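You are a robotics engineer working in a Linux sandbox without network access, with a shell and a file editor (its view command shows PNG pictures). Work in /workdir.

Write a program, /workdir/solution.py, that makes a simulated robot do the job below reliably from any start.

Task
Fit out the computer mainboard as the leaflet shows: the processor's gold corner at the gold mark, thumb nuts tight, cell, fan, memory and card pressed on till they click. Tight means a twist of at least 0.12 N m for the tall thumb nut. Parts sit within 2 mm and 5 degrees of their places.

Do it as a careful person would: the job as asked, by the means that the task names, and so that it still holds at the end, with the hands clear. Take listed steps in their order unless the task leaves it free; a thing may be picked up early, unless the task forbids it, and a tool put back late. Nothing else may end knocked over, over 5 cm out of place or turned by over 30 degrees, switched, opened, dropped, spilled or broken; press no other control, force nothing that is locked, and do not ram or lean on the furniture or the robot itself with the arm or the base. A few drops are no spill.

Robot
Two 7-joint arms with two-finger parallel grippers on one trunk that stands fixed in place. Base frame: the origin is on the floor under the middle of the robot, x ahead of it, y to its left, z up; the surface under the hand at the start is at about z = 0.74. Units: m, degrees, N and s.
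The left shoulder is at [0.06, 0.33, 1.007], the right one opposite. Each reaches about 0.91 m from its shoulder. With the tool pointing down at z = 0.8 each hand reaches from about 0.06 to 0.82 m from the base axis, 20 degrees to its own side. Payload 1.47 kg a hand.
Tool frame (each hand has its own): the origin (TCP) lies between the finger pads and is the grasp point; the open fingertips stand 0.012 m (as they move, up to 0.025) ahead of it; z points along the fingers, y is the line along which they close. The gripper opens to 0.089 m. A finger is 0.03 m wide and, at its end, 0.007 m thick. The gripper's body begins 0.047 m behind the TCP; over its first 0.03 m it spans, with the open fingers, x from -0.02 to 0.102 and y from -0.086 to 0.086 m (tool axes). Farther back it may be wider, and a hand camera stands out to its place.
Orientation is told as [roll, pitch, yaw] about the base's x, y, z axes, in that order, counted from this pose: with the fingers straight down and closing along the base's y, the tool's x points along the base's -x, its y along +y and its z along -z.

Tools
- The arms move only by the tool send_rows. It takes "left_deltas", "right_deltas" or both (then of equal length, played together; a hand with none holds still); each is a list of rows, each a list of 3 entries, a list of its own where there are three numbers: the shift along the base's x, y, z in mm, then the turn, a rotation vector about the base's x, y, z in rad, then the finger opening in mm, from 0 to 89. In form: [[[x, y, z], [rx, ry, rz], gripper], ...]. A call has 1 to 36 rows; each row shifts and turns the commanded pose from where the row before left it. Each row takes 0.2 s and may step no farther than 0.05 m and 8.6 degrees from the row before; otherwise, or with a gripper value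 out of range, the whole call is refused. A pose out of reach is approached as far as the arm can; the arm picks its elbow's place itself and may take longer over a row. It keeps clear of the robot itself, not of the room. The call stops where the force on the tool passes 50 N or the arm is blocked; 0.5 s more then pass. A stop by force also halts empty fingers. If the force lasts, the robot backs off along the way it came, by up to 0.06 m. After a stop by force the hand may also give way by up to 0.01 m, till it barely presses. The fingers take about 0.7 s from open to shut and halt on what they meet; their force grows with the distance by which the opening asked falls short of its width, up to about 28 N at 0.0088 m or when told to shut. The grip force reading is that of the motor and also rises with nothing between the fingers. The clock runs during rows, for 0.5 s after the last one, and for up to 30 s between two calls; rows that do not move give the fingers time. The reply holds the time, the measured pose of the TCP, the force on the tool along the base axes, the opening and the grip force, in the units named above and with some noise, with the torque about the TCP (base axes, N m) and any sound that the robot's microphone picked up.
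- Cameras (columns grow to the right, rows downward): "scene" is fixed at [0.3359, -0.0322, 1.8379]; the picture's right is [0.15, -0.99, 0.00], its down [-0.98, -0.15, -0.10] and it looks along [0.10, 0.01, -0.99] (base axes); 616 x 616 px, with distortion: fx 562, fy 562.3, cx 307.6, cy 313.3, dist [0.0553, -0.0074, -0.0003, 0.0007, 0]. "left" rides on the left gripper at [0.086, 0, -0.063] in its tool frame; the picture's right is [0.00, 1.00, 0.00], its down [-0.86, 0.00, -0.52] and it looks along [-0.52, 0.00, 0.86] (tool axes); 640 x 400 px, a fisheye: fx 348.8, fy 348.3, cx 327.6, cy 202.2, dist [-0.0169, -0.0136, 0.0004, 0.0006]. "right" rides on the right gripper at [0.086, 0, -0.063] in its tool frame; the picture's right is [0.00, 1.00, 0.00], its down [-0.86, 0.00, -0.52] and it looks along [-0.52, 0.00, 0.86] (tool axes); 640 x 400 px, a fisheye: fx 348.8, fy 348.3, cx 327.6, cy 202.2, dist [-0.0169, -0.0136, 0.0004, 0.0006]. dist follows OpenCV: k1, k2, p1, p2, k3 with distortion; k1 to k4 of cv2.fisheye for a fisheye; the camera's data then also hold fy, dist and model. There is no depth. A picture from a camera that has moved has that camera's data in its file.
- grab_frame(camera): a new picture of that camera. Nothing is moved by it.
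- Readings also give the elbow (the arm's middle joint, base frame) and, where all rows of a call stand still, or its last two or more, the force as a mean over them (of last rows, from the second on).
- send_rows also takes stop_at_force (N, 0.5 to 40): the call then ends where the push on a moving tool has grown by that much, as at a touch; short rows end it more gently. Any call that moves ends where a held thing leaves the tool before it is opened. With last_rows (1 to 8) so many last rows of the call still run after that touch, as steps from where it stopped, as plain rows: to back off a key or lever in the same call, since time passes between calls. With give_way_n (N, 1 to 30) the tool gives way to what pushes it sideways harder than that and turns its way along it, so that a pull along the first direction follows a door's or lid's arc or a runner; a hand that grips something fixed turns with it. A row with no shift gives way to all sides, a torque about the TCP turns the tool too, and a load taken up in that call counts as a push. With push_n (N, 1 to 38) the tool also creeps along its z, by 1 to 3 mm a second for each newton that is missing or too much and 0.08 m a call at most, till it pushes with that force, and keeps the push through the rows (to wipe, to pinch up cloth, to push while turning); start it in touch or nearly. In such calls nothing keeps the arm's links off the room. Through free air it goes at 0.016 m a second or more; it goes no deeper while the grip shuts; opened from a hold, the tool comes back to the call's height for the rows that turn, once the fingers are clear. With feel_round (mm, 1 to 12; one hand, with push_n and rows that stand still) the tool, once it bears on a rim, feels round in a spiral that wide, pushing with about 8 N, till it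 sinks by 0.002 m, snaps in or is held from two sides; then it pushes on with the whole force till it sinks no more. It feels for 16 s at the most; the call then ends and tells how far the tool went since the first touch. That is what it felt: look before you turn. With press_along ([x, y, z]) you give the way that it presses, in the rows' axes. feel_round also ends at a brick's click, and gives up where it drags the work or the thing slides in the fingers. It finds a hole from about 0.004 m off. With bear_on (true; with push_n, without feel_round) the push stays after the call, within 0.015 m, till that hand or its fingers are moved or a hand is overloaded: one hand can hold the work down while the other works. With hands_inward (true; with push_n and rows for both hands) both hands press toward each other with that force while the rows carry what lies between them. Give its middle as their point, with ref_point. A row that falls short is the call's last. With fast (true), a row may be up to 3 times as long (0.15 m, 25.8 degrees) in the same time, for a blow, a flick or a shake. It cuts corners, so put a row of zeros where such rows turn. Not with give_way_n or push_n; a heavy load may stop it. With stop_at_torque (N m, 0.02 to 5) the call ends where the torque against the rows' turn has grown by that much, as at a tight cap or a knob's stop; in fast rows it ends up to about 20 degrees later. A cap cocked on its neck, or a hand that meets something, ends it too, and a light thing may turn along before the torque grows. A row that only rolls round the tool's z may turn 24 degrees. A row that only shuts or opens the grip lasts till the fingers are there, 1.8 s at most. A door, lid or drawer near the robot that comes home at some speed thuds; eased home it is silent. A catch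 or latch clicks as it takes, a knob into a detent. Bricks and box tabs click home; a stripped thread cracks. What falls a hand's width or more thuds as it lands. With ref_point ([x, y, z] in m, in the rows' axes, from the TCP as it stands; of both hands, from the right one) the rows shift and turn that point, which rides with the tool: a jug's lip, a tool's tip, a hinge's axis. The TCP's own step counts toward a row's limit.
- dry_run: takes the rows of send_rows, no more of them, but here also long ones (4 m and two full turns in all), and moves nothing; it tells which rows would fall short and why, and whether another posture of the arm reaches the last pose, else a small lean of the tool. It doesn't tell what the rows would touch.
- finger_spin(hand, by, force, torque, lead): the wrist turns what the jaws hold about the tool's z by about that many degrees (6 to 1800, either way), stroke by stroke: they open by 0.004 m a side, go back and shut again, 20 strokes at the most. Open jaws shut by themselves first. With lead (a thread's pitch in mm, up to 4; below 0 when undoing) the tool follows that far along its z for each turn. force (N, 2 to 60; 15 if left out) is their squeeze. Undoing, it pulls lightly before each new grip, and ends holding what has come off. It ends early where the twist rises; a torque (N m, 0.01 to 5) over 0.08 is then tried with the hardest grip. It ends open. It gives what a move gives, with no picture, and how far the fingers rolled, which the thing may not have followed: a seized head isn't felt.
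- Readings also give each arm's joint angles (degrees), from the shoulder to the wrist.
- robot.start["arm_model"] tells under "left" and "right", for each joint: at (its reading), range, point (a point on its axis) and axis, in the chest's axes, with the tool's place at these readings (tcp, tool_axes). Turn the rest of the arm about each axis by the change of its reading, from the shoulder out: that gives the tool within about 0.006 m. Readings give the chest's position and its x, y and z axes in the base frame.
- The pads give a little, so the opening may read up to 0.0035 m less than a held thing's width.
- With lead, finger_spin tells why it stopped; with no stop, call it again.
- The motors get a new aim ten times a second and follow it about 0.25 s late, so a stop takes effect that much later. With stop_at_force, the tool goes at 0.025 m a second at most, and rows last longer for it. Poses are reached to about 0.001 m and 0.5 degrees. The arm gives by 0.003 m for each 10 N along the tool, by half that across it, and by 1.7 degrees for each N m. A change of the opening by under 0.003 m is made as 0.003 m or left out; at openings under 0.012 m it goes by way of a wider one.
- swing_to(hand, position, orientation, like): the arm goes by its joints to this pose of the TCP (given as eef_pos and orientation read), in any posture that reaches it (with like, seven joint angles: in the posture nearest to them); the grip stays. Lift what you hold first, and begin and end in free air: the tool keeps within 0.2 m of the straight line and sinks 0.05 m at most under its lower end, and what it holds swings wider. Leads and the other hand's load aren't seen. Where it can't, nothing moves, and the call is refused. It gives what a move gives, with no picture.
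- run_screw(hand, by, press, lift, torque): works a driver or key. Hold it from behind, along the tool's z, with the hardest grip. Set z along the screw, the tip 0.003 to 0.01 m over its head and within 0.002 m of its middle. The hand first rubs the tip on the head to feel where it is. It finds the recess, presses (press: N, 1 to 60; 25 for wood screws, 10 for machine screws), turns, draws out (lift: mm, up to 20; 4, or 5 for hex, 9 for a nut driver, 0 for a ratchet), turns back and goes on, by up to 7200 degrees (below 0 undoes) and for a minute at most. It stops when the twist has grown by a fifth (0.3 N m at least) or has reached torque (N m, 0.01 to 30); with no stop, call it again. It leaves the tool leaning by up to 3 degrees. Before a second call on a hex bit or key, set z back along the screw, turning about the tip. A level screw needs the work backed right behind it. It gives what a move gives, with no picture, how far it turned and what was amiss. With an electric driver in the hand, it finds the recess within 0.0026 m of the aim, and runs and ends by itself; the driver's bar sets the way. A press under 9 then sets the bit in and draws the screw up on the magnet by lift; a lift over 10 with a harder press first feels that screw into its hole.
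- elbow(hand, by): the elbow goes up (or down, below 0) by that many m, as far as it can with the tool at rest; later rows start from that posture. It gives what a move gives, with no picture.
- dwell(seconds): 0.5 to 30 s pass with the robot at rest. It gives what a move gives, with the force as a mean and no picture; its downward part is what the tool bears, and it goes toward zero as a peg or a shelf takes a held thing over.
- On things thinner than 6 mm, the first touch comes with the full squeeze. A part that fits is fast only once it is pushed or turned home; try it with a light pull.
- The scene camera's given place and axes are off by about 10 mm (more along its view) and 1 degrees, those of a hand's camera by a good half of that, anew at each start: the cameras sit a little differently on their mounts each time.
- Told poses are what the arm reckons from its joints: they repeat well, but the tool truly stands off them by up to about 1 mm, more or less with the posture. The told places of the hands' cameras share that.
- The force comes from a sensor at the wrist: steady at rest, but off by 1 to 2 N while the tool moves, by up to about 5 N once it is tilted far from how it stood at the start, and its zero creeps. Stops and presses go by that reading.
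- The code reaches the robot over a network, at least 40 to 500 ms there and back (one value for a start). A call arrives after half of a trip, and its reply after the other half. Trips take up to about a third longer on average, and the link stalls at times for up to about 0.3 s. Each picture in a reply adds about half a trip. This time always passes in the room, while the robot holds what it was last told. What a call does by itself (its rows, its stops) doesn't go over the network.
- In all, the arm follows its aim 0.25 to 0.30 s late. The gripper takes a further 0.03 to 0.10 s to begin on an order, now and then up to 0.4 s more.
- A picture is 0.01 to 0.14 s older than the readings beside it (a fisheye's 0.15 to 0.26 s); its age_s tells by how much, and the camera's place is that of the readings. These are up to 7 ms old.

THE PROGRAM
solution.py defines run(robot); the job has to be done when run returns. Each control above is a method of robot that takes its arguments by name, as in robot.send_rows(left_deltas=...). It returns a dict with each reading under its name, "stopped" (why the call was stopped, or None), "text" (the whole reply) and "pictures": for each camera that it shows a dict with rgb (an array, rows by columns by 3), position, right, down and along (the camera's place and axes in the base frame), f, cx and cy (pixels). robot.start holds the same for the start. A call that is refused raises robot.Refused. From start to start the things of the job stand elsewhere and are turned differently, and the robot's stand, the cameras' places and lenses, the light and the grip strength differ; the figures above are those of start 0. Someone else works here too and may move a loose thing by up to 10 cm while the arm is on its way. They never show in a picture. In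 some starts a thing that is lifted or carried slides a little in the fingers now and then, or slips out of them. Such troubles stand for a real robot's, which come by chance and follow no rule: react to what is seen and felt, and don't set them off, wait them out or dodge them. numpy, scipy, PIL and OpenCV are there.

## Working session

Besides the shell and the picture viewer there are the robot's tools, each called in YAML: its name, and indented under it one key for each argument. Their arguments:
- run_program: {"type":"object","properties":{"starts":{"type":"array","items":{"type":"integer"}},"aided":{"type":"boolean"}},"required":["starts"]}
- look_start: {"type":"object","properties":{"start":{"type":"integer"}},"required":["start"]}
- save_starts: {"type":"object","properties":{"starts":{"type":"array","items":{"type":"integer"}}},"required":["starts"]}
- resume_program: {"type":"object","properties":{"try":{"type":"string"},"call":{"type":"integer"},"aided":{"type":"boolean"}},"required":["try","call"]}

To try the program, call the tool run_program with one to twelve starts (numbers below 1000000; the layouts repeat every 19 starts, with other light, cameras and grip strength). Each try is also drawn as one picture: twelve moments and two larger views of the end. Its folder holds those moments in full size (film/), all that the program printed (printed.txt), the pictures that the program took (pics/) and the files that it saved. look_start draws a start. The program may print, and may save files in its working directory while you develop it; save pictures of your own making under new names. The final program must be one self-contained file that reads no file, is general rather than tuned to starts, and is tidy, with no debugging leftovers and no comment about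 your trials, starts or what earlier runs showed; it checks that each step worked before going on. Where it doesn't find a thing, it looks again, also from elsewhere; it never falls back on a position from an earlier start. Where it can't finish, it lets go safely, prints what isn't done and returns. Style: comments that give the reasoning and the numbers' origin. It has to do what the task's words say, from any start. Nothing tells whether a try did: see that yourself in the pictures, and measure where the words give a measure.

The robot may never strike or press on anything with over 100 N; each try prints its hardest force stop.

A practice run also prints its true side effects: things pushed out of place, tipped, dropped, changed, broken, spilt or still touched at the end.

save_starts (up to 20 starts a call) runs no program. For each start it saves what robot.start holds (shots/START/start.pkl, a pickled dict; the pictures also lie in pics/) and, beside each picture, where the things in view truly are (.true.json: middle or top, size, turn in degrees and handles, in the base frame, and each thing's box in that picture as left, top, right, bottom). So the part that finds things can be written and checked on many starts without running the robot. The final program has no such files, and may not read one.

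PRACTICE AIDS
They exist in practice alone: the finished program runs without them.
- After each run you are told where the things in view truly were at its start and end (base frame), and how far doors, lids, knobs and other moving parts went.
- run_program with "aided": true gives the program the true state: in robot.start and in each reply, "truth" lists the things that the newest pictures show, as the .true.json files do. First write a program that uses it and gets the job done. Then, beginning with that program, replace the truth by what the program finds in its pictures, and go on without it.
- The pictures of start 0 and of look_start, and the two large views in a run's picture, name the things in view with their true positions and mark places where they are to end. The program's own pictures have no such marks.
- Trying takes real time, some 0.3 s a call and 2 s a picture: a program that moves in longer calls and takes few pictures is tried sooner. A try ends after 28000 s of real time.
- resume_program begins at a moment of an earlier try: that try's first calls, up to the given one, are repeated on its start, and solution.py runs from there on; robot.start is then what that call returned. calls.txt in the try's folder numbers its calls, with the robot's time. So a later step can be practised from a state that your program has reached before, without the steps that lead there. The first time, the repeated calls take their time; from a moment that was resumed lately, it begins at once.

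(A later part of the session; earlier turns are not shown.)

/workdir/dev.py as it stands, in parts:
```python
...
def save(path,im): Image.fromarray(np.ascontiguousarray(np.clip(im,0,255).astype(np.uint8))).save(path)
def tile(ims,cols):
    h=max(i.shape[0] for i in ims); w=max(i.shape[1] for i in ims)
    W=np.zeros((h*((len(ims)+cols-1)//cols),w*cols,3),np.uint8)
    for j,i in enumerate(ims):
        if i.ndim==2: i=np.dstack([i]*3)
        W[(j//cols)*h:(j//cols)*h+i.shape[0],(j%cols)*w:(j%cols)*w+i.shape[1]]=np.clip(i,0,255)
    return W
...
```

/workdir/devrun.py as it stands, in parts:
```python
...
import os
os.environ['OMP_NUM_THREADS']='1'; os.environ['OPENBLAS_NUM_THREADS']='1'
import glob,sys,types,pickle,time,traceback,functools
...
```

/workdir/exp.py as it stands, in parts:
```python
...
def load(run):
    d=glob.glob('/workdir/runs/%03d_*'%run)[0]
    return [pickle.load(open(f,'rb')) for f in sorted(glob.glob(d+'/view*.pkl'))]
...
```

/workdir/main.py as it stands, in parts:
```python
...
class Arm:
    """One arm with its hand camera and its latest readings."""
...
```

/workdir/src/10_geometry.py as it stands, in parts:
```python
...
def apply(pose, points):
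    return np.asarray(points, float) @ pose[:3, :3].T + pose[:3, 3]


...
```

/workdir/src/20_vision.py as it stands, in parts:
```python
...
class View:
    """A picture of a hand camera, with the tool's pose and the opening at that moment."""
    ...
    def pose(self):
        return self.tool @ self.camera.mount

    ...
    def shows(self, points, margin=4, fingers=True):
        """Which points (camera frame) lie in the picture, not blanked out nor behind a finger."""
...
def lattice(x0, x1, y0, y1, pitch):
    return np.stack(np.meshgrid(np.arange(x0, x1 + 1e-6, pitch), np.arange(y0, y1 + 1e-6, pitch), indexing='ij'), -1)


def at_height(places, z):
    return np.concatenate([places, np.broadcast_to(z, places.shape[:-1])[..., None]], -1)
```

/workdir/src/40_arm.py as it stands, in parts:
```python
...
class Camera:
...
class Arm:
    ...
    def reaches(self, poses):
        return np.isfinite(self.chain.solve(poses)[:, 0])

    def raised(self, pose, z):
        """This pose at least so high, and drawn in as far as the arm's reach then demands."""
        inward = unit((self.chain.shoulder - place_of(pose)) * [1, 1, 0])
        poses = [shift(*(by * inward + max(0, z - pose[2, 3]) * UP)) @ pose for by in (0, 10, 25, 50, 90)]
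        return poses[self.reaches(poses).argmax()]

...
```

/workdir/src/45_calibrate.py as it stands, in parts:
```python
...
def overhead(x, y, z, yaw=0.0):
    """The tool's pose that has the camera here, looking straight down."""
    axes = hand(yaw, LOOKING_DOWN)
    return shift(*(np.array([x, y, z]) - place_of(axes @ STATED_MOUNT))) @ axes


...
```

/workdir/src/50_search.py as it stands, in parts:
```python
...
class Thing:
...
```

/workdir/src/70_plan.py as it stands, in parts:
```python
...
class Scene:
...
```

```bash
cd /workdir && G='^@' W=175 ./lg 21_4; du -sh runs; df -h /workdir | tail -1; ls runs/021_start4 runs/021_start4/pics | head -30
```

```text
@ calibrate right
@ table 739.76
@ polish [617.7 15.8 756.2] yaw -90.0 tilt 0.0 0.86 [0.5 0.5 4.3]
@ calibrate left
@ table 739.96
@ polish [618. 15.7 756.4] yaw -90.0 tilt 0.0 0.86 [1.7 -2.2 3.5]
@ survey 8
@ find leaflet [787.8 -99.2 740.1] yaw -0.7 tilt 60.0 share 1.00 ev 65 rest 0 1s
@ find peg mat [563.6 301.2 740.] yaw -65.5 tilt 0.1 share 0.68 ev 188 rest 0 4s
@ find clip mat [671.2 -228. 740.1] yaw 84.4 tilt 0.0 share 0.74 ev 63 rest 0 1s
@ find memory stick [678.5 -152.9 745.4] yaw -95.1 tilt 4.6 share 0.74 ev 175 rest 0 TRUE-mid [0.5 -0.8 -1.1] tilt 3 yaw -96.0 1s
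@ find memory stick [674.2 -194.2 744.] yaw -95.3 tilt 4.0 share 0.59 ev 66 rest 0 TRUE-mid [-0.3 -1.7 0.3] tilt 3 yaw -96.0 1s
@ find card [717.2 -317.2 745.3] yaw -109.2 tilt 89.6 share 0.79 ev 170 rest 0 TRUE-mid [-0.4 -1.1 -0.7] tilt 90 yaw -110.0 1s
@ find fan [401.2 -313. 740.1] yaw 56.5 tilt 0.0 share 1.00 ev 73 rest 0 TRUE-mid [0.8 0. -0.6] tilt 0 yaw -34.0 0s
@ find heat sink [503.1 -199.1 740.4] yaw 27.0 tilt 0.1 share 0.82 ev 292 rest 0 TRUE-mid [-0. -0.8 -0.9] tilt 0 yaw -153.0 2s
@ find processor [524.4 223. 751.6] yaw -65.5 tilt 0.0 share 0.81 ev 268 rest 0 TRUE-mid [0.6 -0. -0.8] tilt 0 yaw -66.0 1s
@ find thumb nut [662.7 333.7 747.5] yaw -12.8 tilt 86.8 share 0.68 ev 64 rest 0 TRUE-mid [-0.7 -1.5 0.3] tilt 90 yaw 145.0 4s
@ find thumb nut [666.3 243.9 750.3] yaw 71.9 tilt 84.4 share 0.57 ev 47 rest 0 TRUE-mid [-2.3 0.6 -0.5] tilt 83 yaw -118.0 4s
@ find thumb nut [753.2 392.1 745.1] yaw -72.2 tilt 83.0 share 0.63 ev 60 rest 0 TRUE-mid [0.5 -0.4 -0.9] tilt 83 yaw 37.0 4s
@ find thumb nut [810.7 265.6 745.6] yaw -126.4 tilt 83.7 share 0.75 ev 65 rest 0 TRUE-mid [-0.3 0.2 -0.1] tilt 83 yaw 53.0 4s
@ find cell [489.2 300.2 751.1] yaw 0.0 tilt 0.0 share 1.00 ev 34 rest 0 TRUE-mid [-0.2 -0.2 0.3] tilt 0 yaw -66.0 0s
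@ find spacer [473.9 103.4 740.4] yaw -0.2 tilt 0.0 share 0.97 ev 107 rest 0 TRUE-mid [0.1 -0.4 -0.4] tilt 0 yaw -14.0 1s
@ find spacer [633.1 375.7 744.2] yaw 0.6 tilt 0.0 share 0.93 ev 92 rest 0 TRUE-mid [-0.1 0.3 -0.2] tilt 0 yaw -153.0 1s
@ find spacer [649. 311.5 744.1] yaw -0.1 tilt 0.0 share 0.87 ev 61 rest 0 TRUE-mid [-0. -0.5 -0.1] tilt 0 yaw 45.0 1s
@ find spacer [755.4 -1.5 740.4] yaw 0.1 tilt 0.0 share 0.94 ev 94 rest 0 TRUE-mid [0.6 -0.5 -0.4] tilt 0 yaw -3.0 1s
@ PLAN processor [524.4 223. 753.8] left g3(w30 c0.0) cost 0.3 to [-18. 32. 3.1] 0s 04:37:32
@ pick_up
@ examine processor [524.4 223. 751.2] yaw -65.6 tilt 0.0 share 0.84 ev 187 rest 0 TRUE-mid [0.6 -0. -0.4] tilt 0 yaw -66.0 moved [-0. 0. -0.4]
@ hold True 30.0 of 30.2 [-0.5 0. -0.7]
@ insert
@ board [618.1 15.6 756.5] yaw -90.0 tilt 0.0 0.88 of 248 [0.2 -0.2 0.1 -0. -0. 0.]
@ load [0.2 0. 0. 0. -0. -0. 0. 0. 0.] 58/83 foot [-18.2 31.7 32.4] TRUE-mid [0.2 0.2 -0.1] tilt 0 yaw -90.0
@ board [617.8 15.6 756.4] yaw -90.0 tilt 0.0 0.79 of 208 [-0.3 0. 0. 0. 0. -0.]
@ load [0.1 0. -0. 0. -0. -0. 0. 0. 0.] 59/83 foot [-17.8 32.7 15.8] TRUE-mid [-0.5 -0.4 -0.5] tilt 0 yaw -90.0
@ lowered True [-17.8 32.1 4.9] yaw -0.1 tilt 0.2
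@ release [-17.8 32.1 4.9] yaw -0.1 tilt 0.2
@ board [617.8 15.7 756.6] yaw -89.9 tilt 0.0 0.64 of 341 [-0. 0.1 0.2 0. -0. 0.1]
@ IN PLACE processor True [-0.4 -0.1 0.1 -0.1 0.2 -0.4] 134/183 TRUE-mid [0.2 -0.7 0.1] tilt 0 yaw -90.0
@ PLAN cell [489.2 300.2 752.7] left g0(w20 c0.0) cost 1.3 to [-58. -42. 2.2] 0s 04:39:14
@ pick_up
@ examine cell [489.1 300.2 751.] yaw 0.0 tilt 0.0 share 1.00 ev 32 rest 0 TRUE-mid [-0.1 -0.2 0.4] tilt 0 yaw -66.0 moved [-0.1 0. -0.1]
@ hold True 20.0 of 20.0 [-0.6 0. -0.3]
@ insert
@ board [617.8 15.2 756.6] yaw -90.0 tilt 0.0 0.85 of 313 [0. -0.5 0.2 0. 0. -0.1]
@ load [-0.5 -0. -0.1 0. -0.3 0. 0. 0. 0.] 13/16 foot [-57.9 -42.4 32.4] TRUE-mid [0.5 -0. 0.4] tilt 4 yaw 24.0
@ board [617.8 15.4 756.3] yaw -90.0 tilt 0.0 0.83 of 237 [-0.1 0.2 -0.1 0. -0. -0.]
@ load [-0. -0. -0. 0. -0.1 0. 0. 0. 0.] 12/16 foot [-57.8 -42. 14.] TRUE-mid [0.3 -0.2 1.1] tilt 4 yaw 24.0
@ lowered True [-58. -42.4 3.1] yaw 119.9 tilt 0.2
@ release [-58. -42.4 3.1] yaw 119.9 tilt 0.2
@ press_cell
@ press from 
@ pressed True 
@ board [618. 15.3 756.3] yaw -90.0 tilt 0.0 0.82 of 459 [0.3 -0. -0.1 0. -0. 0.]
@ IN PLACE cell True [-0.1 0. 0. 0. -0. -0.] 24/24 TRUE-mid [-0. -0.3 0.1] tilt 0 yaw 22.0
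@ PLAN spacer [473.9 103.4 746.4] left g0(w12 c0.0) cost 0.3 to [19.5 -5.5 4.] 1s 04:40:41
@ pick_up
@ examine spacer [473.9 103.5 739.9] yaw 0.3 tilt 0.0 share 0.91 ev 65 rest 0 TRUE-mid [0.1 -0.5 0.1] tilt 0 yaw -14.0 moved [0.1 0.2 -0.5]
@ hold True 11.5 of 12.0 [-0.2 0. -0.7]
@ insert
@ board [618. 15.6 756.4] yaw -90.0 tilt 0.0 0.78 of 373 [-0.1 0.3 0. 0. 0. -0.]
@ load [-0.2 -0. -0.1 -0. -0. 0. 0. 0. 0.] 29/32 foot [19.5 -5.4 53.3] TRUE-mid [-0.6 -0. 0.3] tilt 1 yaw -162.0
@ board [617.9 15.7 756.2] yaw -90.0 tilt 0.0 0.75 of 300 [-0.1 0.1 -0.2 0. -0. 0.]
@ load [0. 0. -0. -0. -0.1 -0. 0. 0. 0.] 30/32 foot [19.9 -5. 35.7] TRUE-mid [0.1 0.2 0.1] tilt 0 yaw -163.0
@ lowered False [19.1 -5.5 2.4] yaw -0.3 tilt 0.4
@ release [19.1 -5.5 2.4] yaw -0.3 tilt 0.4
@ board [617.8 15.6 756.4] yaw -90.0 tilt 0.0 0.80 of 367 [-0. -0.2 -0. 0. 0. -0.]
@ IN PLACE spacer True [-0.2 -0.2 0.1 0. -0.1 -0.] 39/56 TRUE-mid [-0.3 -0.1 -0.4] tilt 0 yaw -155.0
@ PLAN spacer [633.1 375.7 750.2] left g0(w12 c0.0) cost 0.8 to [19.5 69.5 4.] 1s 04:41:52
@ pick_up
@ examine spacer [632.9 375.8 744.] yaw -0.5 tilt 0.0 share 0.99 ev 74 rest 0 TRUE-mid [0.1 0.2 -0.] tilt 0 yaw -153.0 moved [-0.1 0.1 -0.2]
@ hold True 11.2 of 12.0 [0.8 0. -0.9]
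@ insert
@ board [617.7 15.5 756.4] yaw -90.0 tilt 0.0 0.82 of 409 [-0.2 -0. -0. 0. -0. 0.]
@ load [-0.3 0. -0.1 0. -0.1 0. 0. 0. 0.] 27/32 foot [19.4 69.1 53.1] TRUE-mid [0.2 -0.2 0.6] tilt 0 yaw 24.0
@ board [617.8 15.6 756.2] yaw -89.9 tilt 0.0 0.75 of 362 [0.1 0. -0.2 -0. -0. 0.]
@ load [0.1 0. -0. 0. -0. 0. 0. 0. 0.] 26/32 foot [19.6 69.4 35.4] TRUE-mid [-0.3 -0. 0.3] tilt 0 yaw 24.0
@ lowered False [20. 69.4 1.7] yaw -0.2 tilt 0.1
@ release [20. 69.4 1.7] yaw -0.2 tilt 0.1
@ board [618. 15.7 756.4] yaw -89.9 tilt 0.0 0.79 of 388 [0.1 0.2 -0. 0. -0. -0.]
@ IN PLACE spacer True [-0. -0.7 -0.1 0.1 -0. -0.] 41/56 TRUE-mid [-0.5 -1.3 -0.4] tilt 0 yaw 22.0
@ PLAN spacer [649. 311.5 750.1] left g1(w12 c1.3) cost 6.9 to [-55.5 -5.5 4.] 0s 04:42:50
@ pick_up
@ examine spacer [649.1 311.7 744.1] yaw 0.1 tilt 0.0 share 0.96 ev 71 rest 0 TRUE-mid [-0.1 -0.7 -0.1] tilt 0 yaw 45.0 moved [0. 0.2 -0.]
@ hold True 11.5 of 12.0 [0.6 0. -0.1]
@ insert
@ board [617.9 15.5 756.5] yaw -90.0 tilt 0.0 0.82 of 240 [-0.1 -0.2 0.1 0. 0. -0.1]
@ load [-0.6 0. -0.2 0. 0. 0. 0. 0. 0.] 32/32 foot [-55. -5.7 53.8] TRUE-mid [-0.2 0.5 0.8] tilt 0 yaw 118.0
@ board [618.1 15.5 756.3] yaw -90.0 tilt 0.0 0.85 of 185 [0.2 -0. -0.1 -0. 0. 0.]
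@ load [-0. -0. -0.1 -0. -0.1 -0. 0. 0. 0.] 28/32 foot [-55.5 -5.6 36.4] TRUE-mid [-0.4 0.9 0.3] tilt 0 yaw 118.0
@ lowered False [-55.6 -5.9 2.3] yaw -179.9 tilt 0.1
@ release [-55.6 -5.9 2.3] yaw -179.9 tilt 0.1
@ board [617.9 15.6 756.4] yaw -90.0 tilt 0.0 0.83 of 212 [-0.2 0.1 0. 0. 0. 0.]
@ IN PLACE spacer True [-0.2 0.5 -0.1 -0. -0. 0.] 37/56 TRUE-mid [-0.3 -0.1 -0.4] tilt 0 yaw 110.0
@ PLAN spacer [755.4 -1.5 746.4] left g2(w12 c2.7) cost 7.6 to [-55.5 69.5 4.] 0s 04:43:50
@ pick_up
@ examine spacer [755.5 -1.8 739.9] yaw -0.5 tilt 0.0 share 0.89 ev 63 rest 0 TRUE-mid [0.5 -0.2 0.1] tilt 0 yaw -3.0 moved [0.1 -0.3 -0.4]
@ hold True 12.0 of 12.0 [0.3 0. 0.5]
@ insert
@ board [618. 15.7 756.5] yaw -90.0 tilt 0.0 0.88 of 407 [0.1 0.1 0.1 0. 0. -0.]
@ load [-0.8 0. -0.3 0. -0. -0. 0. 0. 0.] 32/33 foot [-56.5 69. 53.1] TRUE-mid [-0. -0.2 0.4] tilt 1 yaw -33.0
@ board [617.9 15.4 756.5] yaw -90.0 tilt 0.0 0.88 of 386 [-0.1 -0.3 0.1 0. -0. 0.]
@ load [-0. 0. -0. 0. 0.1 -0. 0. 0. 0.] 31/33 foot [-55.5 69.7 35.6] TRUE-mid [0.4 0.1 -0.1] tilt 1 yaw -33.0
@ lowered False [-55.4 69.5 2.3] yaw 14.7 tilt 0.1
@ release [-55.4 69.5 2.3] yaw 14.7 tilt 0.1
@ board [618.1 15.5 756.7] yaw -90.0 tilt 0.0 0.88 of 397 [0.2 0.1 0.3 0. 0. -0.]
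@ IN PLACE spacer True [0.5 -0.5 -0. 0. 0. -0.] 40/56 TRUE-mid [0.4 -1. -0.7] tilt 0 yaw -35.0
@ PLAN heat sink [503. -199.2 759.9] right g0(w56 c0.0) cost 0.0 to [-18. 32. 7.4] 0s 04:44:38
@ pick_up
@ examine heat sink [503.3 -199.1 740.4] yaw 26.8 tilt 0.2 share 0.82 ev 255 rest 0 TRUE-mid [-0.2 -0.8 -0.9] tilt 0 yaw -153.0 moved [0.2 -0. -0.1]
@ hold True 56.0 of 55.5 [-0. 0. 0.1]
@ insert
@ board [617.9 15.7 756.3] yaw -90.0 tilt 0.0 0.89 of 319 [-0.2 0.2 -0.1 -0. -0. -0.]
@ load [-0.2 0.1 -0.5 -0.1 -0.7 0.2 0. 0. 0.] 150/200 foot [-16.9 32.1 49.9] TRUE-mid [0.1 -0.8 -0.7] tilt 0 yaw -90.0
@ board [617.8 15.6 756.1] yaw -90.0 tilt 0.0 0.84 of 321 [-0.1 -0.1 -0.3 -0. -0. -0.]
@ load [0.1 0. -0.1 -0. 0. -0. 0. 0. 0.] 156/200 foot [-17.6 32.2 30.9] TRUE-mid [-0. -0.1 -0.5] tilt 0 yaw -90.0
@ lowered True [-18.6 31.5 8.8] yaw -179.9 tilt 0.2
@ release [-18.6 31.5 8.8] yaw -179.9 tilt 0.2
@ board [618.1 15.8 756.3] yaw -90.0 tilt 0.0 0.82 of 361 [0.3 0.3 -0.1 -0. 0. -0.]
@ IN PLACE heat sink True [-0.3 0.7 0.9 -0.1 0. -0.1] 202/264 TRUE-mid [-0.1 0.2 -0.2] tilt 0 yaw -90.0
@ PLAN thumb nut [682.7 323.5 748.7] left g4(w10 c0.0) > g0(w18 c0.0) cost 5.3 to [19.5 -5.5 18.7] 1s 04:45:39
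@ pick_up
@ examine thumb nut [662. 332.2 744.2] yaw -27.5 tilt 83.4 share 0.53 ev 29 rest 0 TRUE-mid [-0.3 -1. 2.2] tilt 90 yaw 67.0 moved [-0.4 -0.5 -1.9]
@ SETBACK the thumb nut lies otherwise than it did
@ PLAN thumb nut [758.5 370.4 747.9] left g11(w10 c1.3) > g0(w18 c0.0) cost 2.5 to [19.5 -5.5 18.7] 4s 04:46:00
@ pick_up
@ examine thumb nut [753.4 392. 744.4] yaw -72.5 tilt 82.8 share 0.78 ev 68 rest 0 TRUE-mid [0.1 -0.3 -0.2] tilt 83 yaw 37.0 moved [0.4 -0.1 -0.6]
@ hold True 9.5 of 9.8 [0.5 -0. -1.6]
@ hand_over
@ load [-0.6 -0. -0.1 0. 0. -0. 0. 0. 0.] 4/4 foot [0.8 -197.9 58.6] TRUE-mid [-0.1 0.7 0.1] tilt 42 yaw 69.0
@ load [-0. -0. 0. 0. 0.3 0. -0.1 -0. -0.1] 4/4 8/9 foot [0.8 -197.9 58.7] TRUE-mid [-0.1 0.7 0.1] tilt 42 yaw 69.0
@ hold True 17.3 of 17.7 [0.4 0. -0.7]
@ release [0.8 -197.9 58.7] yaw 0.1 tilt 41.4
@ load [0.1 0.1 0.1 -0.1 -0.1 0. 0.2 0.1 -0.3] 43/50 34/38 foot [0.7 -198. 58.5] TRUE-mid [0.9 0.7 -0.7] tilt 42 yaw 69.0
@ insert
@ board [617.8 16. 756.4] yaw -90.0 tilt 0.0 0.80 of 341 [-0.3 0.2 0. -0. -0. 0.]
@ load [0.3 0. 0.1 0. 0.2 0. 0. 0. 0.] 35/50 foot [19.3 -4.9 53.8] TRUE-mid [0.2 -1.8 -0.7] tilt 1 yaw -121.0
@ board [617.9 15.8 756.2] yaw -90.0 tilt 0.0 0.83 of 338 [0.1 -0.3 -0.2 -0. -0. -0.]
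@ load [0. 0.1 -0. -0.1 0.7 0. 0. 0. 0.] 36/49 foot [19.6 -5. 35.7] TRUE-mid [0.2 -1. -0.4] tilt 1 yaw -121.0
@ lowered True [19.2 -5.6 19.5] yaw 165.2 tilt 0.2
@ release [19.2 -5.6 19.5] yaw 165.2 tilt 0.2
@ tighten
@ stroke right g0(w18 c0.0) 29
@ board [617.8 15.7 756.5] yaw -90.0 tilt 0.0 0.93 of 316 [-0.1 -0.1 0.1 0. -0. -0.]
@ board [617.6 15.9 756.3] yaw -90.0 tilt 0.0 0.94 of 319 [-0.2 0.2 -0.1 0. -0. 0.]
@ IN PLACE thumb nut True [0.1 -0.1 0.1 0. 0.1 0.] 52/67 TRUE-mid [-0.1 -0.4 0.5] tilt 0 yaw -144.0
@ PLAN thumb nut [797.3 247.8 748.1] left g13(w10 c4.0) > g0(w18 c0.0) cost 4.9 to [-55.5 -5.5 18.7] 4s 04:53:18
@ pick_up
@ examine thumb nut [810.6 265.5 744.2] yaw -124.1 tilt 80.6 share 0.57 ev 29 rest 0 TRUE-mid [-0.2 0.2 0.2] tilt 83 yaw 53.0 moved [-0.1 0.1 -0.3]
@ hold True 10.0 of 9.8 [0.4 0. -1.4]
@ hand_over
@ load [-0.3 -0. -0.1 0. -0.1 0. 0. 0. 0.] 1/4 foot [5.8 -197.4 56.7] TRUE-mid [-0.3 -0.7 0.1] tilt 36 yaw 87.0
@ load [-0. 0. 0.1 -0. 0.8 -0. 0.1 -0.1 -0.2] 1/4 7/17 foot [5.8 -197.4 56.6] TRUE-mid [-0.3 -0.5 0.4] tilt 36 yaw 87.0
@ hold True 18.0 of 17.7 [0.7 0. 0.3]
@ release [5.8 -197.4 56.6] yaw -0.1 tilt 33.9
@ load [-0.2 0.1 -0.1 -0.1 -0.6 0. 0.2 -0. -0.] 37/50 45/52 foot [5.4 -197.2 56.8] TRUE-mid [0.5 -0.7 0.3] tilt 36 yaw 87.0
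@ insert
@ board [617.6 15.7 756.2] yaw -90.0 tilt 0.0 0.79 of 255 [-0. -0.1 -0.2 0. 0. -0.]
@ load [0.3 0. -0. -0. -0.5 0. 0. 0. 0.] 33/50 foot [-55.6 -6. 53.3] TRUE-mid [0.3 0.5 0.9] tilt 2 yaw -107.0
@ board [617.8 15.6 756.5] yaw -90.0 tilt 0.0 0.84 of 224 [0.2 -0.1 0.1 0. 0. 0.]
@ load [0.3 -0.1 -0.1 0.1 0.8 -0. 0. 0. 0.] 30/50 foot [-56.3 -5.3 35.3] TRUE-mid [0.7 -0.7 0.7] tilt 1 yaw -107.0
@ lowered True [-55.1 -5.5 18.6] yaw 164.9 tilt 0.3
@ release [-55.1 -5.5 18.6] yaw 164.9 tilt 0.3
@ tighten
@ stroke right g0(w18 c0.0) 29
@ board [618. 15.8 756.4] yaw -90.1 tilt 0.0 0.92 of 372 [0.2 0.2 0. 0. -0. -0.1]
@ board [617.8 15.9 756.4] yaw -90.1 tilt 0.0 0.87 of 394 [-0.2 0.1 -0. 0. 0. -0.]
@ IN PLACE thumb nut True [0.1 -0.1 0.1 0. 0.2 0.] 45/66 TRUE-mid [0.7 -0.4 0.4] tilt 0 yaw -131.0
@ PLAN thumb nut [682.3 323. 746.8] left g11(w10 c1.3) > g1(w18 c1.3) cost 8.4 to [19.5 69.5 18.7] 4s 04:59:35
@ pick_up
@ examine thumb nut [662.4 331.4 747.1] yaw -54.4 tilt 88.1 share 0.70 ev 56 rest 0 TRUE-mid [-1. -0.3 1.1] tilt 90 yaw 67.0 moved [0.6 -0.7 1.]
@ hold True 9.5 of 9.8 [0.5 -0. -0.8]
@ hand_over
@ load [0.5 0. 0.1 -0. -0. 0. 0. 0. 0.] 3/4 foot [0.5 -198.6 56.9] TRUE-mid [0.1 1. -0.2] tilt 39 yaw 69.0
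@ load [0.1 0.1 -0.1 0. -0.4 -0. 0.4 0.1 -0.] 3/4 19/24 foot [0.5 -198.6 56.8] TRUE-mid [0.1 0.8 -0.2] tilt 39 yaw 69.0
@ hold True 18.0 of 17.7 [-0.4 0. 0.]
@ release [0.5 -198.6 56.8] yaw 0.5 tilt 36.7
@ load [0.1 -0.1 0.3 0.1 1.3 0. -0.1 0.1 -0.3] 38/48 41/53 foot [-0.7 -198.3 57.2] TRUE-mid [-0.1 0. -0.3] tilt 39 yaw 69.0
@ insert
@ board [617.9 15.8 756.4] yaw -90.1 tilt 0.0 0.85 of 412 [0.1 -0.1 -0. -0. -0. 0.]
@ load [0.2 0. -0. 0. 0.6 0. 0. 0. 0.] 34/48 foot [18.5 69.2 53.8] TRUE-mid [-0. -0.9 -0.7] tilt 1 yaw 88.0
@ board [617.9 15.8 756.3] yaw -90.1 tilt 0.0 0.87 of 404 [0. 0. -0.1 -0. -0. -0.]
@ load [-0. 0. -0. 0. 0.3 0. 0. 0. 0.] 39/48 foot [19.3 68.6 35.5] TRUE-mid [0.5 -1.2 -0.3] tilt 1 yaw 88.0
@ lowered True [19.2 69.5 19.3] yaw 179.9 tilt 0.2
@ release [19.2 69.5 19.3] yaw 179.9 tilt 0.2
@ tighten
@ stroke right g0(w18 c0.0) 29
@ board [618.1 15.9 756.3] yaw -90.0 tilt 0.0 0.89 of 277 [0.2 0.2 -0.1 0. -0. 0.]
@ board [618.2 15.9 756.2] yaw -90.0 tilt 0.0 0.89 of 287 [0.1 -0. -0.2 0. -0. 0.]
@ IN PLACE thumb nut True [0. -0.2 0.1 0.2 -0. -0.] 39/66 TRUE-mid [0.3 -0.4 0.6] tilt 0 yaw 64.0
@ PLAN thumb nut [675.3 264.4 752.5] left g28(w18 c0.0) STAGE cost 10.7 to [-6.4 -198.2 -11.2] 4s 05:06:41
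@ pick_up
@ examine thumb nut [661.5 246.5 749.] yaw 74.4 tilt 83.4 share 0.80 ev 61 rest 0 TRUE-mid [0.5 -0.5 -0.6] tilt 83 yaw 177.0 moved [-3.8 2.1 -0.8]
@ hold True 17.5 of 17.7 [-0.4 0. -0.5]
@ put_down
@ load [-0.2 0.1 -0. 0. 0. -0.1 0. 0. 0.] 32/50 foot [-7. -198.7 33.3] TRUE-mid [0.4 -0.5 0.] tilt 83 yaw 23.0
@ release [-6.8 -198.1 -10.8] yaw 2.2 tilt 83.7
@ PLAN thumb nut [420. 0.4 747.8] right g11(w10 c1.3) > g0(w18 c0.0) cost 2.4 to [-55.5 69.5 18.7] 0s 05:07:30
@ pick_up
@ examine thumb nut [419.8 34. 743.8] yaw -108.5 tilt 86.2 share 0.50 ev 26 rest 0 TRUE-mid [0.4 -11.6 1.7] tilt 83 yaw 23.0 moved [-0.3 11.2 -2.4]
@ SETBACK the thumb nut lies otherwise than it did
@ PLAN thumb nut [419.6 11.6 745.3] right g10(w10 c0.0) > g0(w18 c0.0) cost 4.3 to [-55.5 69.5 18.7] 0s 05:07:41
@ pick_up
@ examine thumb nut [419.7 22.6 744.] yaw -99.4 tilt 82.8 share 0.77 ev 64 rest 0 TRUE-mid [0.2 -0.3 0.1] tilt 83 yaw 23.0 moved [0.1 -11.3 1.5]
@ SETBACK the thumb nut lies otherwise than it did
@ PLAN thumb nut [419.8 0.3 746.9] right g11(w10 c1.3) > g0(w18 c0.0) cost 2.6 to [-55.5 69.5 18.7] 0s 05:07:48
@ pick_up
@ examine thumb nut [419.8 22.6 744.1] yaw -95.8 tilt 83.0 share 0.78 ev 68 rest 0 TRUE-mid [0.3 -0.3 0.2] tilt 83 yaw 23.0 moved [-0.1 -0. -0.]
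@ hold True 9.5 of 9.8 [-0.9 -0. -2.]
@ hand_over
@ load [-0.1 0. -0. -0. 0. 0. 0. 0. 0.] 4/4 foot [31.6 -198.3 58.5] TRUE-mid [0. -1.2 0.4] tilt 42 yaw -111.0
@ load [0. -0. -0.1 -0. 0.2 0. 0.1 -0. 0.1] 4/4 8/9 foot [31.6 -198.3 58.6] TRUE-mid [-0. -1.2 0.4] tilt 42 yaw -111.0
@ hold True 17.5 of 17.7 [-0.7 0. 0.]
@ release [31.6 -198.3 58.6] yaw -179.9 tilt 41.5
@ load [-0. 0.1 0. -0.1 0.2 -0. -0. -0.1 -0.2] 41/50 29/38 foot [31.6 -197.9 58.6] TRUE-mid [0.6 -1.2 0.3] tilt 42 yaw -111.0
@ insert
@ board [618. 15.8 756.3] yaw -89.9 tilt 0.0 0.84 of 203 [-0.3 -0.1 -0.1 0. -0. 0.1]
@ load [-0. 0.1 0. -0. 0.1 -0. 0. 0. 0.] 27/50 foot [-55.4 69.7 53.3] TRUE-mid [0.3 -0.2 -0.2] tilt 1 yaw -166.0
@ board [618. 15.9 756.3] yaw -90.0 tilt 0.0 0.85 of 149 [0.1 0.1 -0.1 0. -0. -0.]
@ load [-0. -0.1 -0. 0. -0.1 0. 0. 0. 0.] 29/50 foot [-55.9 68.7 35.7] TRUE-mid [0.2 -0.8 -0.5] tilt 1 yaw -166.0
@ lowered True [-55.4 69.5 19.5] yaw 120.1 tilt 0.2
@ release [-55.4 69.5 19.5] yaw 120.1 tilt 0.2
@ tighten
@ stroke left g0(w18 c0.0) 29
@ board [618.1 15.9 756.4] yaw -89.9 tilt 0.0 0.84 of 266 [0. 0.1 -0. 0. -0. 0.1]
@ board [617.8 15.9 756.4] yaw -90.0 tilt 0.0 0.78 of 248 [-0.3 -0. -0. 0. 0. -0.1]
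@ IN PLACE thumb nut True [-0.1 -0.4 0.2 0.1 0. -0.] 50/67 TRUE-mid [0.7 -0.5 0.4] tilt 0 yaw 169.0
@ PLAN fan [401.2 -313. 747.6] right g0(w56 c0.0) cost 0.5 to [-18. 32. 41.] 0s 05:13:47
@ pick_up
@ examine fan [401.5 -313. 740.4] yaw 56.5 tilt 0.0 share 0.96 ev 133 rest 0 TRUE-mid [0.5 -0. -0.9] tilt 0 yaw -34.0 moved [0.4 0. 0.4]
@ hold True 56.0 of 55.8 [0.5 0. -0.6]
@ insert
@ board [618.2 15.7 756.2] yaw -90.0 tilt 0.0 0.88 of 305 [0.4 -0.2 -0.2 -0. -0. -0.]
@ load [-0. 0.1 0.1 -0.1 -0. 0.2 0. 0. 0.] 43/77 foot [-18.1 32.3 74.1] TRUE-mid [-0.5 -0.8 0.1] tilt 0 yaw 90.0
@ board [618. 16. 756.4] yaw -90.0 tilt 0.0 0.89 of 296 [-0.2 0.3 -0. -0. -0. -0.]
@ load [0.3 0. -0.1 0. -0. 0. 0. 0. 0.] 50/78 foot [-18.5 32.3 56.4] TRUE-mid [-0.3 -0.6 -0.3] tilt 0 yaw 90.0
@ lowered False [-18.2 31.8 43.3] yaw -179.8 tilt 0.1
@ press from [-18.2 31.8 43.3] yaw -179.8 tilt 0.1
@ pressed True [-18.6 31.7 41.5] yaw -179.8 tilt 0.6
@ release [-18.6 31.7 41.5] yaw -179.8 tilt 0.6
@ board [617.9 15.9 756.4] yaw -90.0 tilt 0.0 0.86 of 352 [-0.1 -0.1 0. -0. -0. -0.]
@ IN PLACE fan True [-0.2 0.2 0.4 -0.1 0. 0.1] 71/104 TRUE-mid [0.1 0.1 0.1] tilt 0 yaw 90.0
@ PLAN memory stick [678.5 -154.2 762.1] right g0(w7 c0.0) cost 1.2 to [54. 21.4 1.] 0s 05:15:32
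@ pick_up
@ examine memory stick [678.5 -153. 743.4] yaw -95.6 tilt 3.2 share 0.70 ev 107 rest 0 TRUE-mid [0.4 -1.1 0.9] tilt 3 yaw -96.0 moved [0. 0.3 -2.]
@ hold True 6.7 of 6.8 [-0.8 0. -0.5]
@ insert
@ board [618.2 15.8 756.5] yaw -90.0 tilt 0.0 0.76 of 145 [0.3 -0.1 0.1 -0. 0. -0.]
@ load [-0.3 0.1 0.1 -0.1 -0.3 0.1 0. 0. 0.] 74/84 foot [54.1 21.1 39.6] TRUE-mid [0.7 -0.8 1.1] tilt 1 yaw -90.0
@ board [618.1 15.8 756.4] yaw -90.0 tilt 0.0 0.82 of 127 [-0.1 -0. -0. 0. 0. -0.]
@ load [-0.1 0. 0. -0.1 -0. -0. 0. 0. 0.] 74/85 foot [53.9 21.7 21.8] TRUE-mid [0.2 0.1 1.1] tilt 1 yaw -90.0
@ lowered False [53.7 20.7 9.2] yaw -0.0 tilt 0.0
@ press from [53.7 20.7 9.2] yaw -0.0 tilt 0.0
@ pressed True [53.7 21.8 0.2] yaw 0.1 tilt 0.7
@ release [53.7 21.8 0.2] yaw 0.1 tilt 0.7
@ board [618.3 16.1 756.5] yaw -90.0 tilt 0.0 0.69 of 156 [0.2 0.3 0.1 0. 0. -0.]
@ IN PLACE memory stick True [0.4 0. -0.3 -0.1 0.5 0.1] 119/131 TRUE-mid [0.3 -0. 0.8] tilt 0 yaw -90.0
@ PLAN memory stick [674.3 -195.3 760.7] right g8(w7 c0.5) cost 6.0 to [73. 21.4 1.] 0s 05:17:20
@ pick_up
@ examine memory stick [674.8 -194.8 744.6] yaw -95.7 tilt 4.1 share 0.64 ev 105 rest 0 TRUE-mid [-0.7 -1. -0.3] tilt 3 yaw -96.0 moved [0.4 -0.7 0.6]
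@ hold True 6.7 of 6.8 [-0.1 0. -0.1]
@ insert
@ board [618.2 16. 756.6] yaw -90.0 tilt 0.0 0.66 of 160 [-0.1 -0.1 0.2 0. 0. 0.]
@ load [-0.1 0.1 0.1 0.1 -0.9 0.1 0. 0. 0.] 73/87 foot [72.7 20.8 39.8] TRUE-mid [-0.2 -0.1 -0.2] tilt 1 yaw -90.0
@ board [618.2 16.1 756.6] yaw -90.0 tilt 0.0 0.71 of 115 [-0. 0.1 0.2 -0. 0. 0.]
@ load [-0.1 0.1 0.1 0.1 -0.3 -0. 0. 0. 0.] 75/87 foot [73.7 21.4 22.] TRUE-mid [0.4 -0.4 -0.3] tilt 1 yaw -90.0
@ lowered False [72.8 21.7 9.4] yaw -0.1 tilt 0.2
@ press from [72.8 21.7 9.4] yaw -0.1 tilt 0.2
@ pressed True [73.6 22.1 0.6] yaw -0.1 tilt 0.7
@ release [73.6 22.1 0.6] yaw -0.1 tilt 0.7
@ board [618.1 16. 756.5] yaw -90.0 tilt 0.0 0.66 of 189 [-0. -0.1 0.1 0. 0. 0.]
@ IN PLACE memory stick True [0.4 -0.2 -0.2 0.1 0.5 -0.2] 115/131 TRUE-mid [0.4 -1. -0.3] tilt 0 yaw -90.0
@ PLAN card [690.4 -299.9 752.7] right g6(w19 c0.0) > g3(w9 c0.0) cost 0.9 to [-22. -78. 0.7] 0s 05:18:58
@ pick_up
@ examine card [716.8 -317.6 744.6] yaw -109.6 tilt 89.7 share 0.77 ev 221 rest 0 TRUE-mid [-0.1 -0.8 0.1] tilt 90 yaw -110.0 moved [-0.3 -0.3 -0.8]
@ hold True 19.2 of 19.4 [-0.2 0. -0.4]
@ hand_over
@ load [-0.4 0.2 0.1 -0.2 0.2 0.1 0. 0. 0.] 125/203 foot [37.1 -218. 50.7] TRUE-mid [0.1 0.1 -0.] tilt 45 yaw -180.0
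@ load [-0.3 0.1 0. 0.1 -1.8 -0. 0. 0.3 -0.3] 106/206 67/132 foot [36. -218. 50.3] TRUE-mid [0.2 -0.1 -0.2] tilt 45 yaw -180.0
@ hold True 9.2 of 9.3 [0.8 0. -0.4]
@ release [36. -218. 50.3] yaw -89.8 tilt 43.3
@ load [-0.2 0.2 0.4 -0.1 -0.2 0. -0. -0.3 -0.2] 28/84 184/219 foot [35.9 -218.4 49.7] TRUE-mid [0.4 -0.2 -0.5] tilt 44 yaw -180.0
@ insert
@ board [618. 16. 756.5] yaw -90.0 tilt 0.0 0.85 of 171 [-0.2 -0. 0.1 0. -0. 0.]
@ load [0.1 0. 0. -0. -0.1 0.1 0. 0. 0.] 45/84 foot [-21.5 -77.6 36.6] TRUE-mid [-0.4 -0.2 -0.1] tilt 0 yaw -90.0
@ board [618.1 15.9 756.6] yaw -89.9 tilt 0.0 0.83 of 161 [0.1 -0.1 0.2 0. -0. 0.]
@ load [0.1 0. 0. -0.1 0. 0. 0. 0. 0.] 44/84 foot [-22.4 -77.8 18.7] TRUE-mid [-0.3 -0.7 0.6] tilt 0 yaw -90.0
@ lowered False [-21.9 -77.7 3.7] yaw -0.2 tilt 0.1
@ press from [-21.9 -77.7 3.7] yaw -0.2 tilt 0.1
@ pressed True [-21.9 -77.8 0.8] yaw -0.1 tilt 0.2
@ release [-21.9 -77.8 0.8] yaw -0.1 tilt 0.2
@ board [617.9 15.9 756.6] yaw -90.0 tilt 0.0 0.74 of 313 [-0.2 0.1 0.2 0. -0. -0.1]
@ IN PLACE card True [-0.2 0.2 -0.1 -0. 0.2 -0.] 76/129 TRUE-mid [0.1 -0.5 0.7] tilt 0 yaw -90.0
@ END left: {} calls 861 2790 s wall,67 s cpu
1.3G	runs
/dev/vda        252G  2.8G   79G   4% /
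runs/021_start4:
calls.txt
film
film.png
log.txt
pics
printed.txt
snapshot.py
solution.py
start.pkl
views.pkl

runs/021_start4/pics:
000_left.json
000_left.png
000_right.json
000_right.png
000_scene.json
000_scene.png
007_right.json
007_right.png
011_right.json
011_right.png
015_right.json
015_right.png
019_right.json
019_right.png
023_right.json
023_right.png
036_left.json
```

```bash
cd /workdir && cat data.py k16.py | head -120; ls runs/021_start0/pics | grep png | head -40; python3 -c "
import pickle
f=open('runs/021_start0/views.pkl','rb')
for i in range(24):
    v=pickle.load(f); print(v['n'],v['arm'],v['stack'])
"; free -m
```

```text
from exp import *
def rundir(s): return '/workdir/runs/%03d_start%d'%(19 if s in (1,2,3,5,6,7,8,9) else 20,s)
def data(s):
    d=rundir(s); V=[pickle.load(open(f,'rb')) for f in sorted(glob.glob(d+'/view*.pkl'))]
    cams={}
    for n in('left','right'):
        c=Camera(); c.mount,B=pickle.load(open(d+'/cal_%s.pkl'%n,'rb')); cams[n]=c
        if n=='left': BL=B
    for v in V: v.camera=cams[v.hand]; v.original=v; v.blank=np.zeros((400,640),np.uint8)
    return V,BL,pickle.load(open(d+'/start.pkl','rb'))
def truths(V,st=None):
    known={}
    for tr in ([st.get('truth')] if st else [])+[v.truth for v in V]:
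        for t in tr or []:
            L=known.setdefault(t['name'],[])
            if not any(norm(np.subtract(t['centre'],u['centre']))<.01 for u in L): L.append(t)
    return known
def mosaic(V,z=742,res=1.0,x0=280,x1=960,y0=-560,y1=620):
    g=lattice(x0,x1,y0,y1,res)[::-1,::-1]; out=np.zeros(g.shape[:2]+(3,)); best=np.full(g.shape[:2],1e9)
    for v in V:
        c,sh=v.plan(at_height(g,float(z))); d=norm(g-v.pose[:2,3],axis=-1); m=sh&(d<best); out[m]=c[m]; best[m]=d[m]
    return out
# offline plans for all layouts
from k8 import *
import k8
class FakeRobot: pass
PLACES={PROCESSOR:[shift(*SOCKET,3.1)],CELL:[shift(*HOLDER,2.7)],SPACER:[shift(*p,3) for p in STUDS],SINK:[shift(*SOCKET,7.4)],NUT:[shift(*p,13.7) for p in STUDS],FAN:[shift(*SOCKET,41)],STICK:[shift(x,21.4,1) for x in MEMORY_SLOTS],CARD:[shift(-22,CARD_SLOT,0.7)]}
KS={k.name:k for k in vars(main).values() if isinstance(k,Kind)}
def scene_of(s):
    f='/tmp/scene%d.pkl'%s
    if not os.path.exists(f):
        V,S,things,mats=go(s); pickle.dump([(t.kind.name,t.pose,t.kind.rests.index(t.rest)) for t in things+mats],open(f,'wb'))
    sc=Scene(); sc.table=740.4; A=[Thing(KS[n],p,KS[n].rests[r]) for n,p,r in pickle.load(open(f,'rb'))]
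    sc.board=A[0].pose; sc.things=A[1:]
    r=FakeRobot(); r.start=pickle.load(open(rundir(s)+'/start.pkl','rb'))
    return sc,(Arm(r,'left'),Arm(r,'right'))
def gname(kind,g): return 'g%d'%GRIPS[kind].index(g)+'^%.0f'%np.degrees(np.arcsin(min(abs(g.pose[:3,2])[abs(g.pose[:3,2])>1e-3].min() if (abs(g.pose[:3,2])>1e-3).sum()>1 else 0,1)))
def pname(kind,p): return 'NONE' if p is None else '%s%s%s%s %.1f'%(p.arm.name[0].upper(),gname(kind,p.grip),'>'+gname(kind,p.handover[1]) if p.handover else '','' if p.final else '>STAGE',p.cost)
if __name__=='__main__':
  for s in map(int,sys.argv[1:]):
    sc,arms=scene_of(s); o=[]; T=time.time()
    for kind,places in PLACES.items():
        places=list(places); txt=kind.name[-4:]
        for t in [t for t in sc.things if t.kind is kind]:
            p=plan_for(sc,arms,t,np.array(places)); txt+=' '+pname(kind,p)
            if p and not p.final:
                t.pose=p.goal; p=plan_for(sc,arms,t,np.array(places)); txt+='+'+pname(kind,p)
            i=0 if not p else int(np.argmin([norm(place_of(sc.board@q)-place_of(p.goal)) for q in places]))
            sc.mounted.append((kind,places.pop(i))); sc.things.remove(t); txt+=','
        o.append(txt)
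    print(s,' '.join(o),'(%.0fs)'%(time.time()-T),flush=True)
000_left.png
000_right.png
000_scene.png
007_right.png
011_right.png
015_right.png
019_right.png
023_right.png
037_left.png
041_left.png
045_left.png
049_left.png
053_left.png
065_left.png
069_left.png
072_left.png
076_left.png
080_left.png
086_right.png
089_right.png
093_right.png
099_left.png
101_left.png
114_left.png
117_left.png
125_left.png
128_left.png
130_left.png
143_left.png
146_left.png
150_left.png
152_left.png
163_left.png
167_left.png
188_left.png
191_left.png
193_left.png
203_left.png
206_left.png
215_left.png
5 right ['calibrate']
8 right ['calibrate']
11 right ['calibrate']
14 right ['calibrate']
17 right ['calibrate']
27 left ['calibrate']
30 left ['calibrate']
33 left ['calibrate']
36 left ['calibrate']
39 left ['calibrate']
47 left ['survey']
50 left ['survey']
53 left ['survey']
56 left ['survey']
59 left ['survey']
64 right ['survey']
67 right ['survey']
70 right ['survey']
75 left ['pick_up', 'examine']
77 left ['pick_up', 'examine']
87 left ['insert', 'sight_board']
90 left ['insert', 'sight_board']
97 left ['in_place', 'sight_board']
100 left ['pick_up', 'examine']
               total        used        free      shared  buff/cache   available
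Mem:            3984         331        3708          13         137        3653
Swap:              0           0           0
```

```bash
cd /workdir && cat > rv.py <<'EOF'
"""views of a development run, rebuilt offline"""
import os
os.environ['OMP_NUM_THREADS']='1'; os.environ['OPENBLAS_NUM_THREADS']='1'
from dev import *
KS={k.name:k for k in vars(main).values() if isinstance(k,Kind)}
def rdir(r):
    a,b=str(r).split('_'); return '/workdir/runs/%03d_start%s'%(int(a),b)
def recs(r):
    out=[]
    with open(rdir(r)+'/views.pkl','rb') as f:
        while True:
            try: out.append(pickle.load(f))
            except EOFError: break
    files=sorted((p for p in glob.glob(rdir(r)+'/pics/*.png') if not os.path.basename(p).startswith('000_')),key=lambda p:int(os.path.basename(p).split('_')[0]))
    for d,p in zip(out,files):
        d['file']=p; assert d['arm'] in p
    return out[:len(files)]
def view(d,mount=None,balance=None):
    c=Camera(); c.mount=d['mount'] if mount is None else mount; c.balance=d['balance'] if balance is None else balance
    v=View(dict(rgb=np.array(Image.open(d['file']).convert('RGB')),f=d['focus'][0],fy=d['focus'][1],cx=d['centre'][0],cy=d['centre'][1],dist=d['dist']),d['tool'],d['opening'],c)
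    v.d=d; return v
def scene(d):
    s=Scene(); s.board=d['board']; s.things=[Thing(KS[n],p,KS[n].rests[r]) for n,p,r in d['things']]; s.mounted=[(KS[n],p) for n,p in d['mounted']]; return s
def near(R,n): return min(R,key=lambda d:abs(d['n']-n))
class Fake: pass
def arms(r):
    f=Fake(); f.start=pickle.load(open(rdir(r)+'/start.pkl','rb')); return Arm(f,'left'),Arm(f,'right')
def lab(im,t): 
    im=np.ascontiguousarray(im); cv2.putText(im,t,(3,14),0,0.5,(255,255,0)); return im
if __name__=='__main__':
    R=recs(sys.argv[1]); ds=[near(R,int(n)) for n in sys.argv[2:]]
    save('/workdir/v/rv.png',tile([lab(view(d).raw,'%d %s %s'%(d['n'],d['arm'],'/'.join(d['stack']))) for d in ds],2 if len(ds)>1 else 1))
EOF
python3 rv.py 21_0 50 53 56 59
```

```text
(no output)
```

View /workdir/v/rv.png

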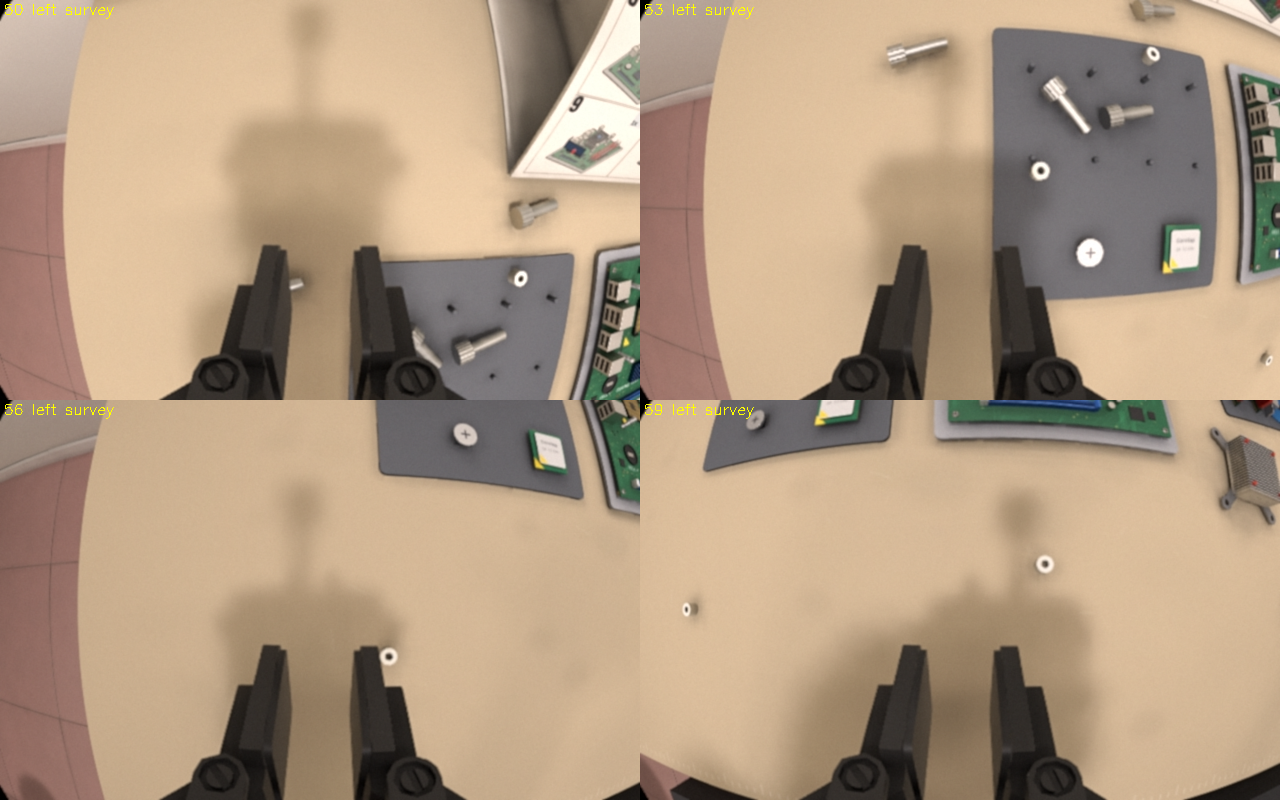

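```bash
cd /workdir && cat > c1.py <<'EOF'
from rv import *
R=recs('21_0'); v=view(R[12]); A=arms('21_0')
g=lattice(280,880,-440,560,10)
def cover(x,y,z=1000.):
    a=A[y<0]; t=a.raised(overhead(np.clip(x,330,780),np.clip(y,-300,560),z),0)
    w=copy.copy(v); w.tool=t
    P=apply(inv(w.pose),at_height(g,748.)).reshape(-1,3)
    sh=w.shows(P).reshape(g.shape[:2])&(norm(g-w.pose[:2,3],axis=-1)<230)
    return cv2.erode(np.uint8(sh),np.ones((3,3)),borderValue=1), a.reaches(t[None])[0], w.pose[:3,3]
def show(S):
    C=0
    for p in S:
        c,ok,e=cover(*p); C=C+c
        if not ok or norm(e[:2]-p)>15: print(p,ok,e)
    for i in range(g.shape[0]-1,-1,-3): print('%4d'%g[i,0,0],''.join(str(c) if c else '.' for c in C[i,::-2]))
    print()
show(SURVEY)
show([(740,100),(780,380),(600,420),(450,400),(330,320),(330,60),(520,160),(760,-280),(580,-280),(380,-220)])
show(WIDER_SURVEY)
EOF
python3 c1.py
```

```text
 880 11111111111111122221111111111111.111111111111111111
 850 111111111111112222221111111111111111111111111111111
 820 111111111111112222221111111111112211111111111111111
 790 111111111111122222222111111111112211111111111111111
 760 111111...1..122222222111111111112221111111111111111
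 730 122222111211133333221111111111112222211...1..112222
 700 22222111121113333332...1...111112222222111211122222
 670 21111111121112222332...1...111111321111111211111112
 640 11111111111111211111...1.......12111111111211111111
 610 111111111111111111111..1........1111111111111111111
 580 122111...1..122211111...........1111111111111111111
 550 22222211121112223311........11112222222111211221111
 520 222221111211122333221111111112223222222111211122111
 490 2111111112111122233111111111122222211111112111111.1
 460 1111111111111222222111111111222222111111112111111..
 430 11111111111112222222111111112222221111111111111111.
 400 11111...1..112222221111111112222222111111111111111.
 370 11111...1...12222221...1..112222221...1...1111111..
 340 1.......1....1112221...1...12222221...1...1111111..
 310 ........1.....11.1.....1.....1.111....1.......11...
 280 ..............1........1.......11.....1........1...

(330, 320) False [326.91 317.47 991.75]
(380, -220) False [ 376.91 -222.53  991.75]
 880 11111111111111122221111111111111.111111111111111111
 850 111111111111112222221111111111111111111111111111111
 820 111111111111112222221111111111112211111111111111111
 790 111111111111122222222111111111112211111111111111111
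 760 111111...1..122222222111111111112221111111111111111
 730 222222111211133322221111111111112222211...1..112222
 700 22222111121113333222...1...111112222222111211122222
 670 21111111121113322321...1.11211111321111111211111112
 640 111111111111223222111112111111.12111111111211111111
 610 111111111112222222211112111111..1111111111111111111
 580 2222111211333333322111111111111.1111111111111111111
 550 2222111211233333331111111111111.1111111...1..111111
 520 222111121123333333211111111111112222222111211122111
 490 1111111211222223311.1..11111112112211111112111111.1
 460 11112222223333333333311122222232221111111121111111.
 430 111221112113322233333211111123322221111111111111111
 400 112221112111222333323221111113222222111111111111111
 370 112211112111222333322221111112222222111111111111111
 340 ..11111121111112332222221111122222221..1...11111111
 310 ..1111111...1..222222211.1..122222221..1...1111111.
 280 ..1111111...1..12222221..1...1221111...1.......111.

(330, 330) False [326.91 327.47 991.75]
(800, -100) True [ 776.91 -102.53  991.75]
(330, -250) False [ 326.91 -252.53  991.75]
 880 ........................1111111111111111111........
 850 .......................111111111111111111111.......
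 820 1111111111.............111111111111111111111.......
 790 11111111111............1111111111111111111111......
 760 111111111111...........1111111...1..111111111......
 730 111111111122111111111112222111...1...1111111.......
 700 11111111122221111111111222332111121112222211.......
 670 1111111122222111111111113222211112111111122........
 640 11...111222211111111111122222111111111111111.......
 610 .1...111222211111111111222222211111111111111.......
 580 221111112321111...1..112222222111111111111111......
 550 221111112221111...1...12222221111111111111111......
 520 11111111222211....1...12222221...1...1111111.......
 490 111111111211......1....1112211...1...1111111.......
 460 11112222222221111222211121111111131111111221111111.
 430 11.122222222211122222211111111112321111111111111111
 400 111112222222111222222211111111122222111111111111111
 370 .21112222222111222222221111111222222111111111111111
 340 121111111221111222222221111111222222211111111111111
 310 .11111111..1...22222221..1..1122222221..1...1111111
 280 .1111111...1...22222221..1...12222221...1...1111111
```

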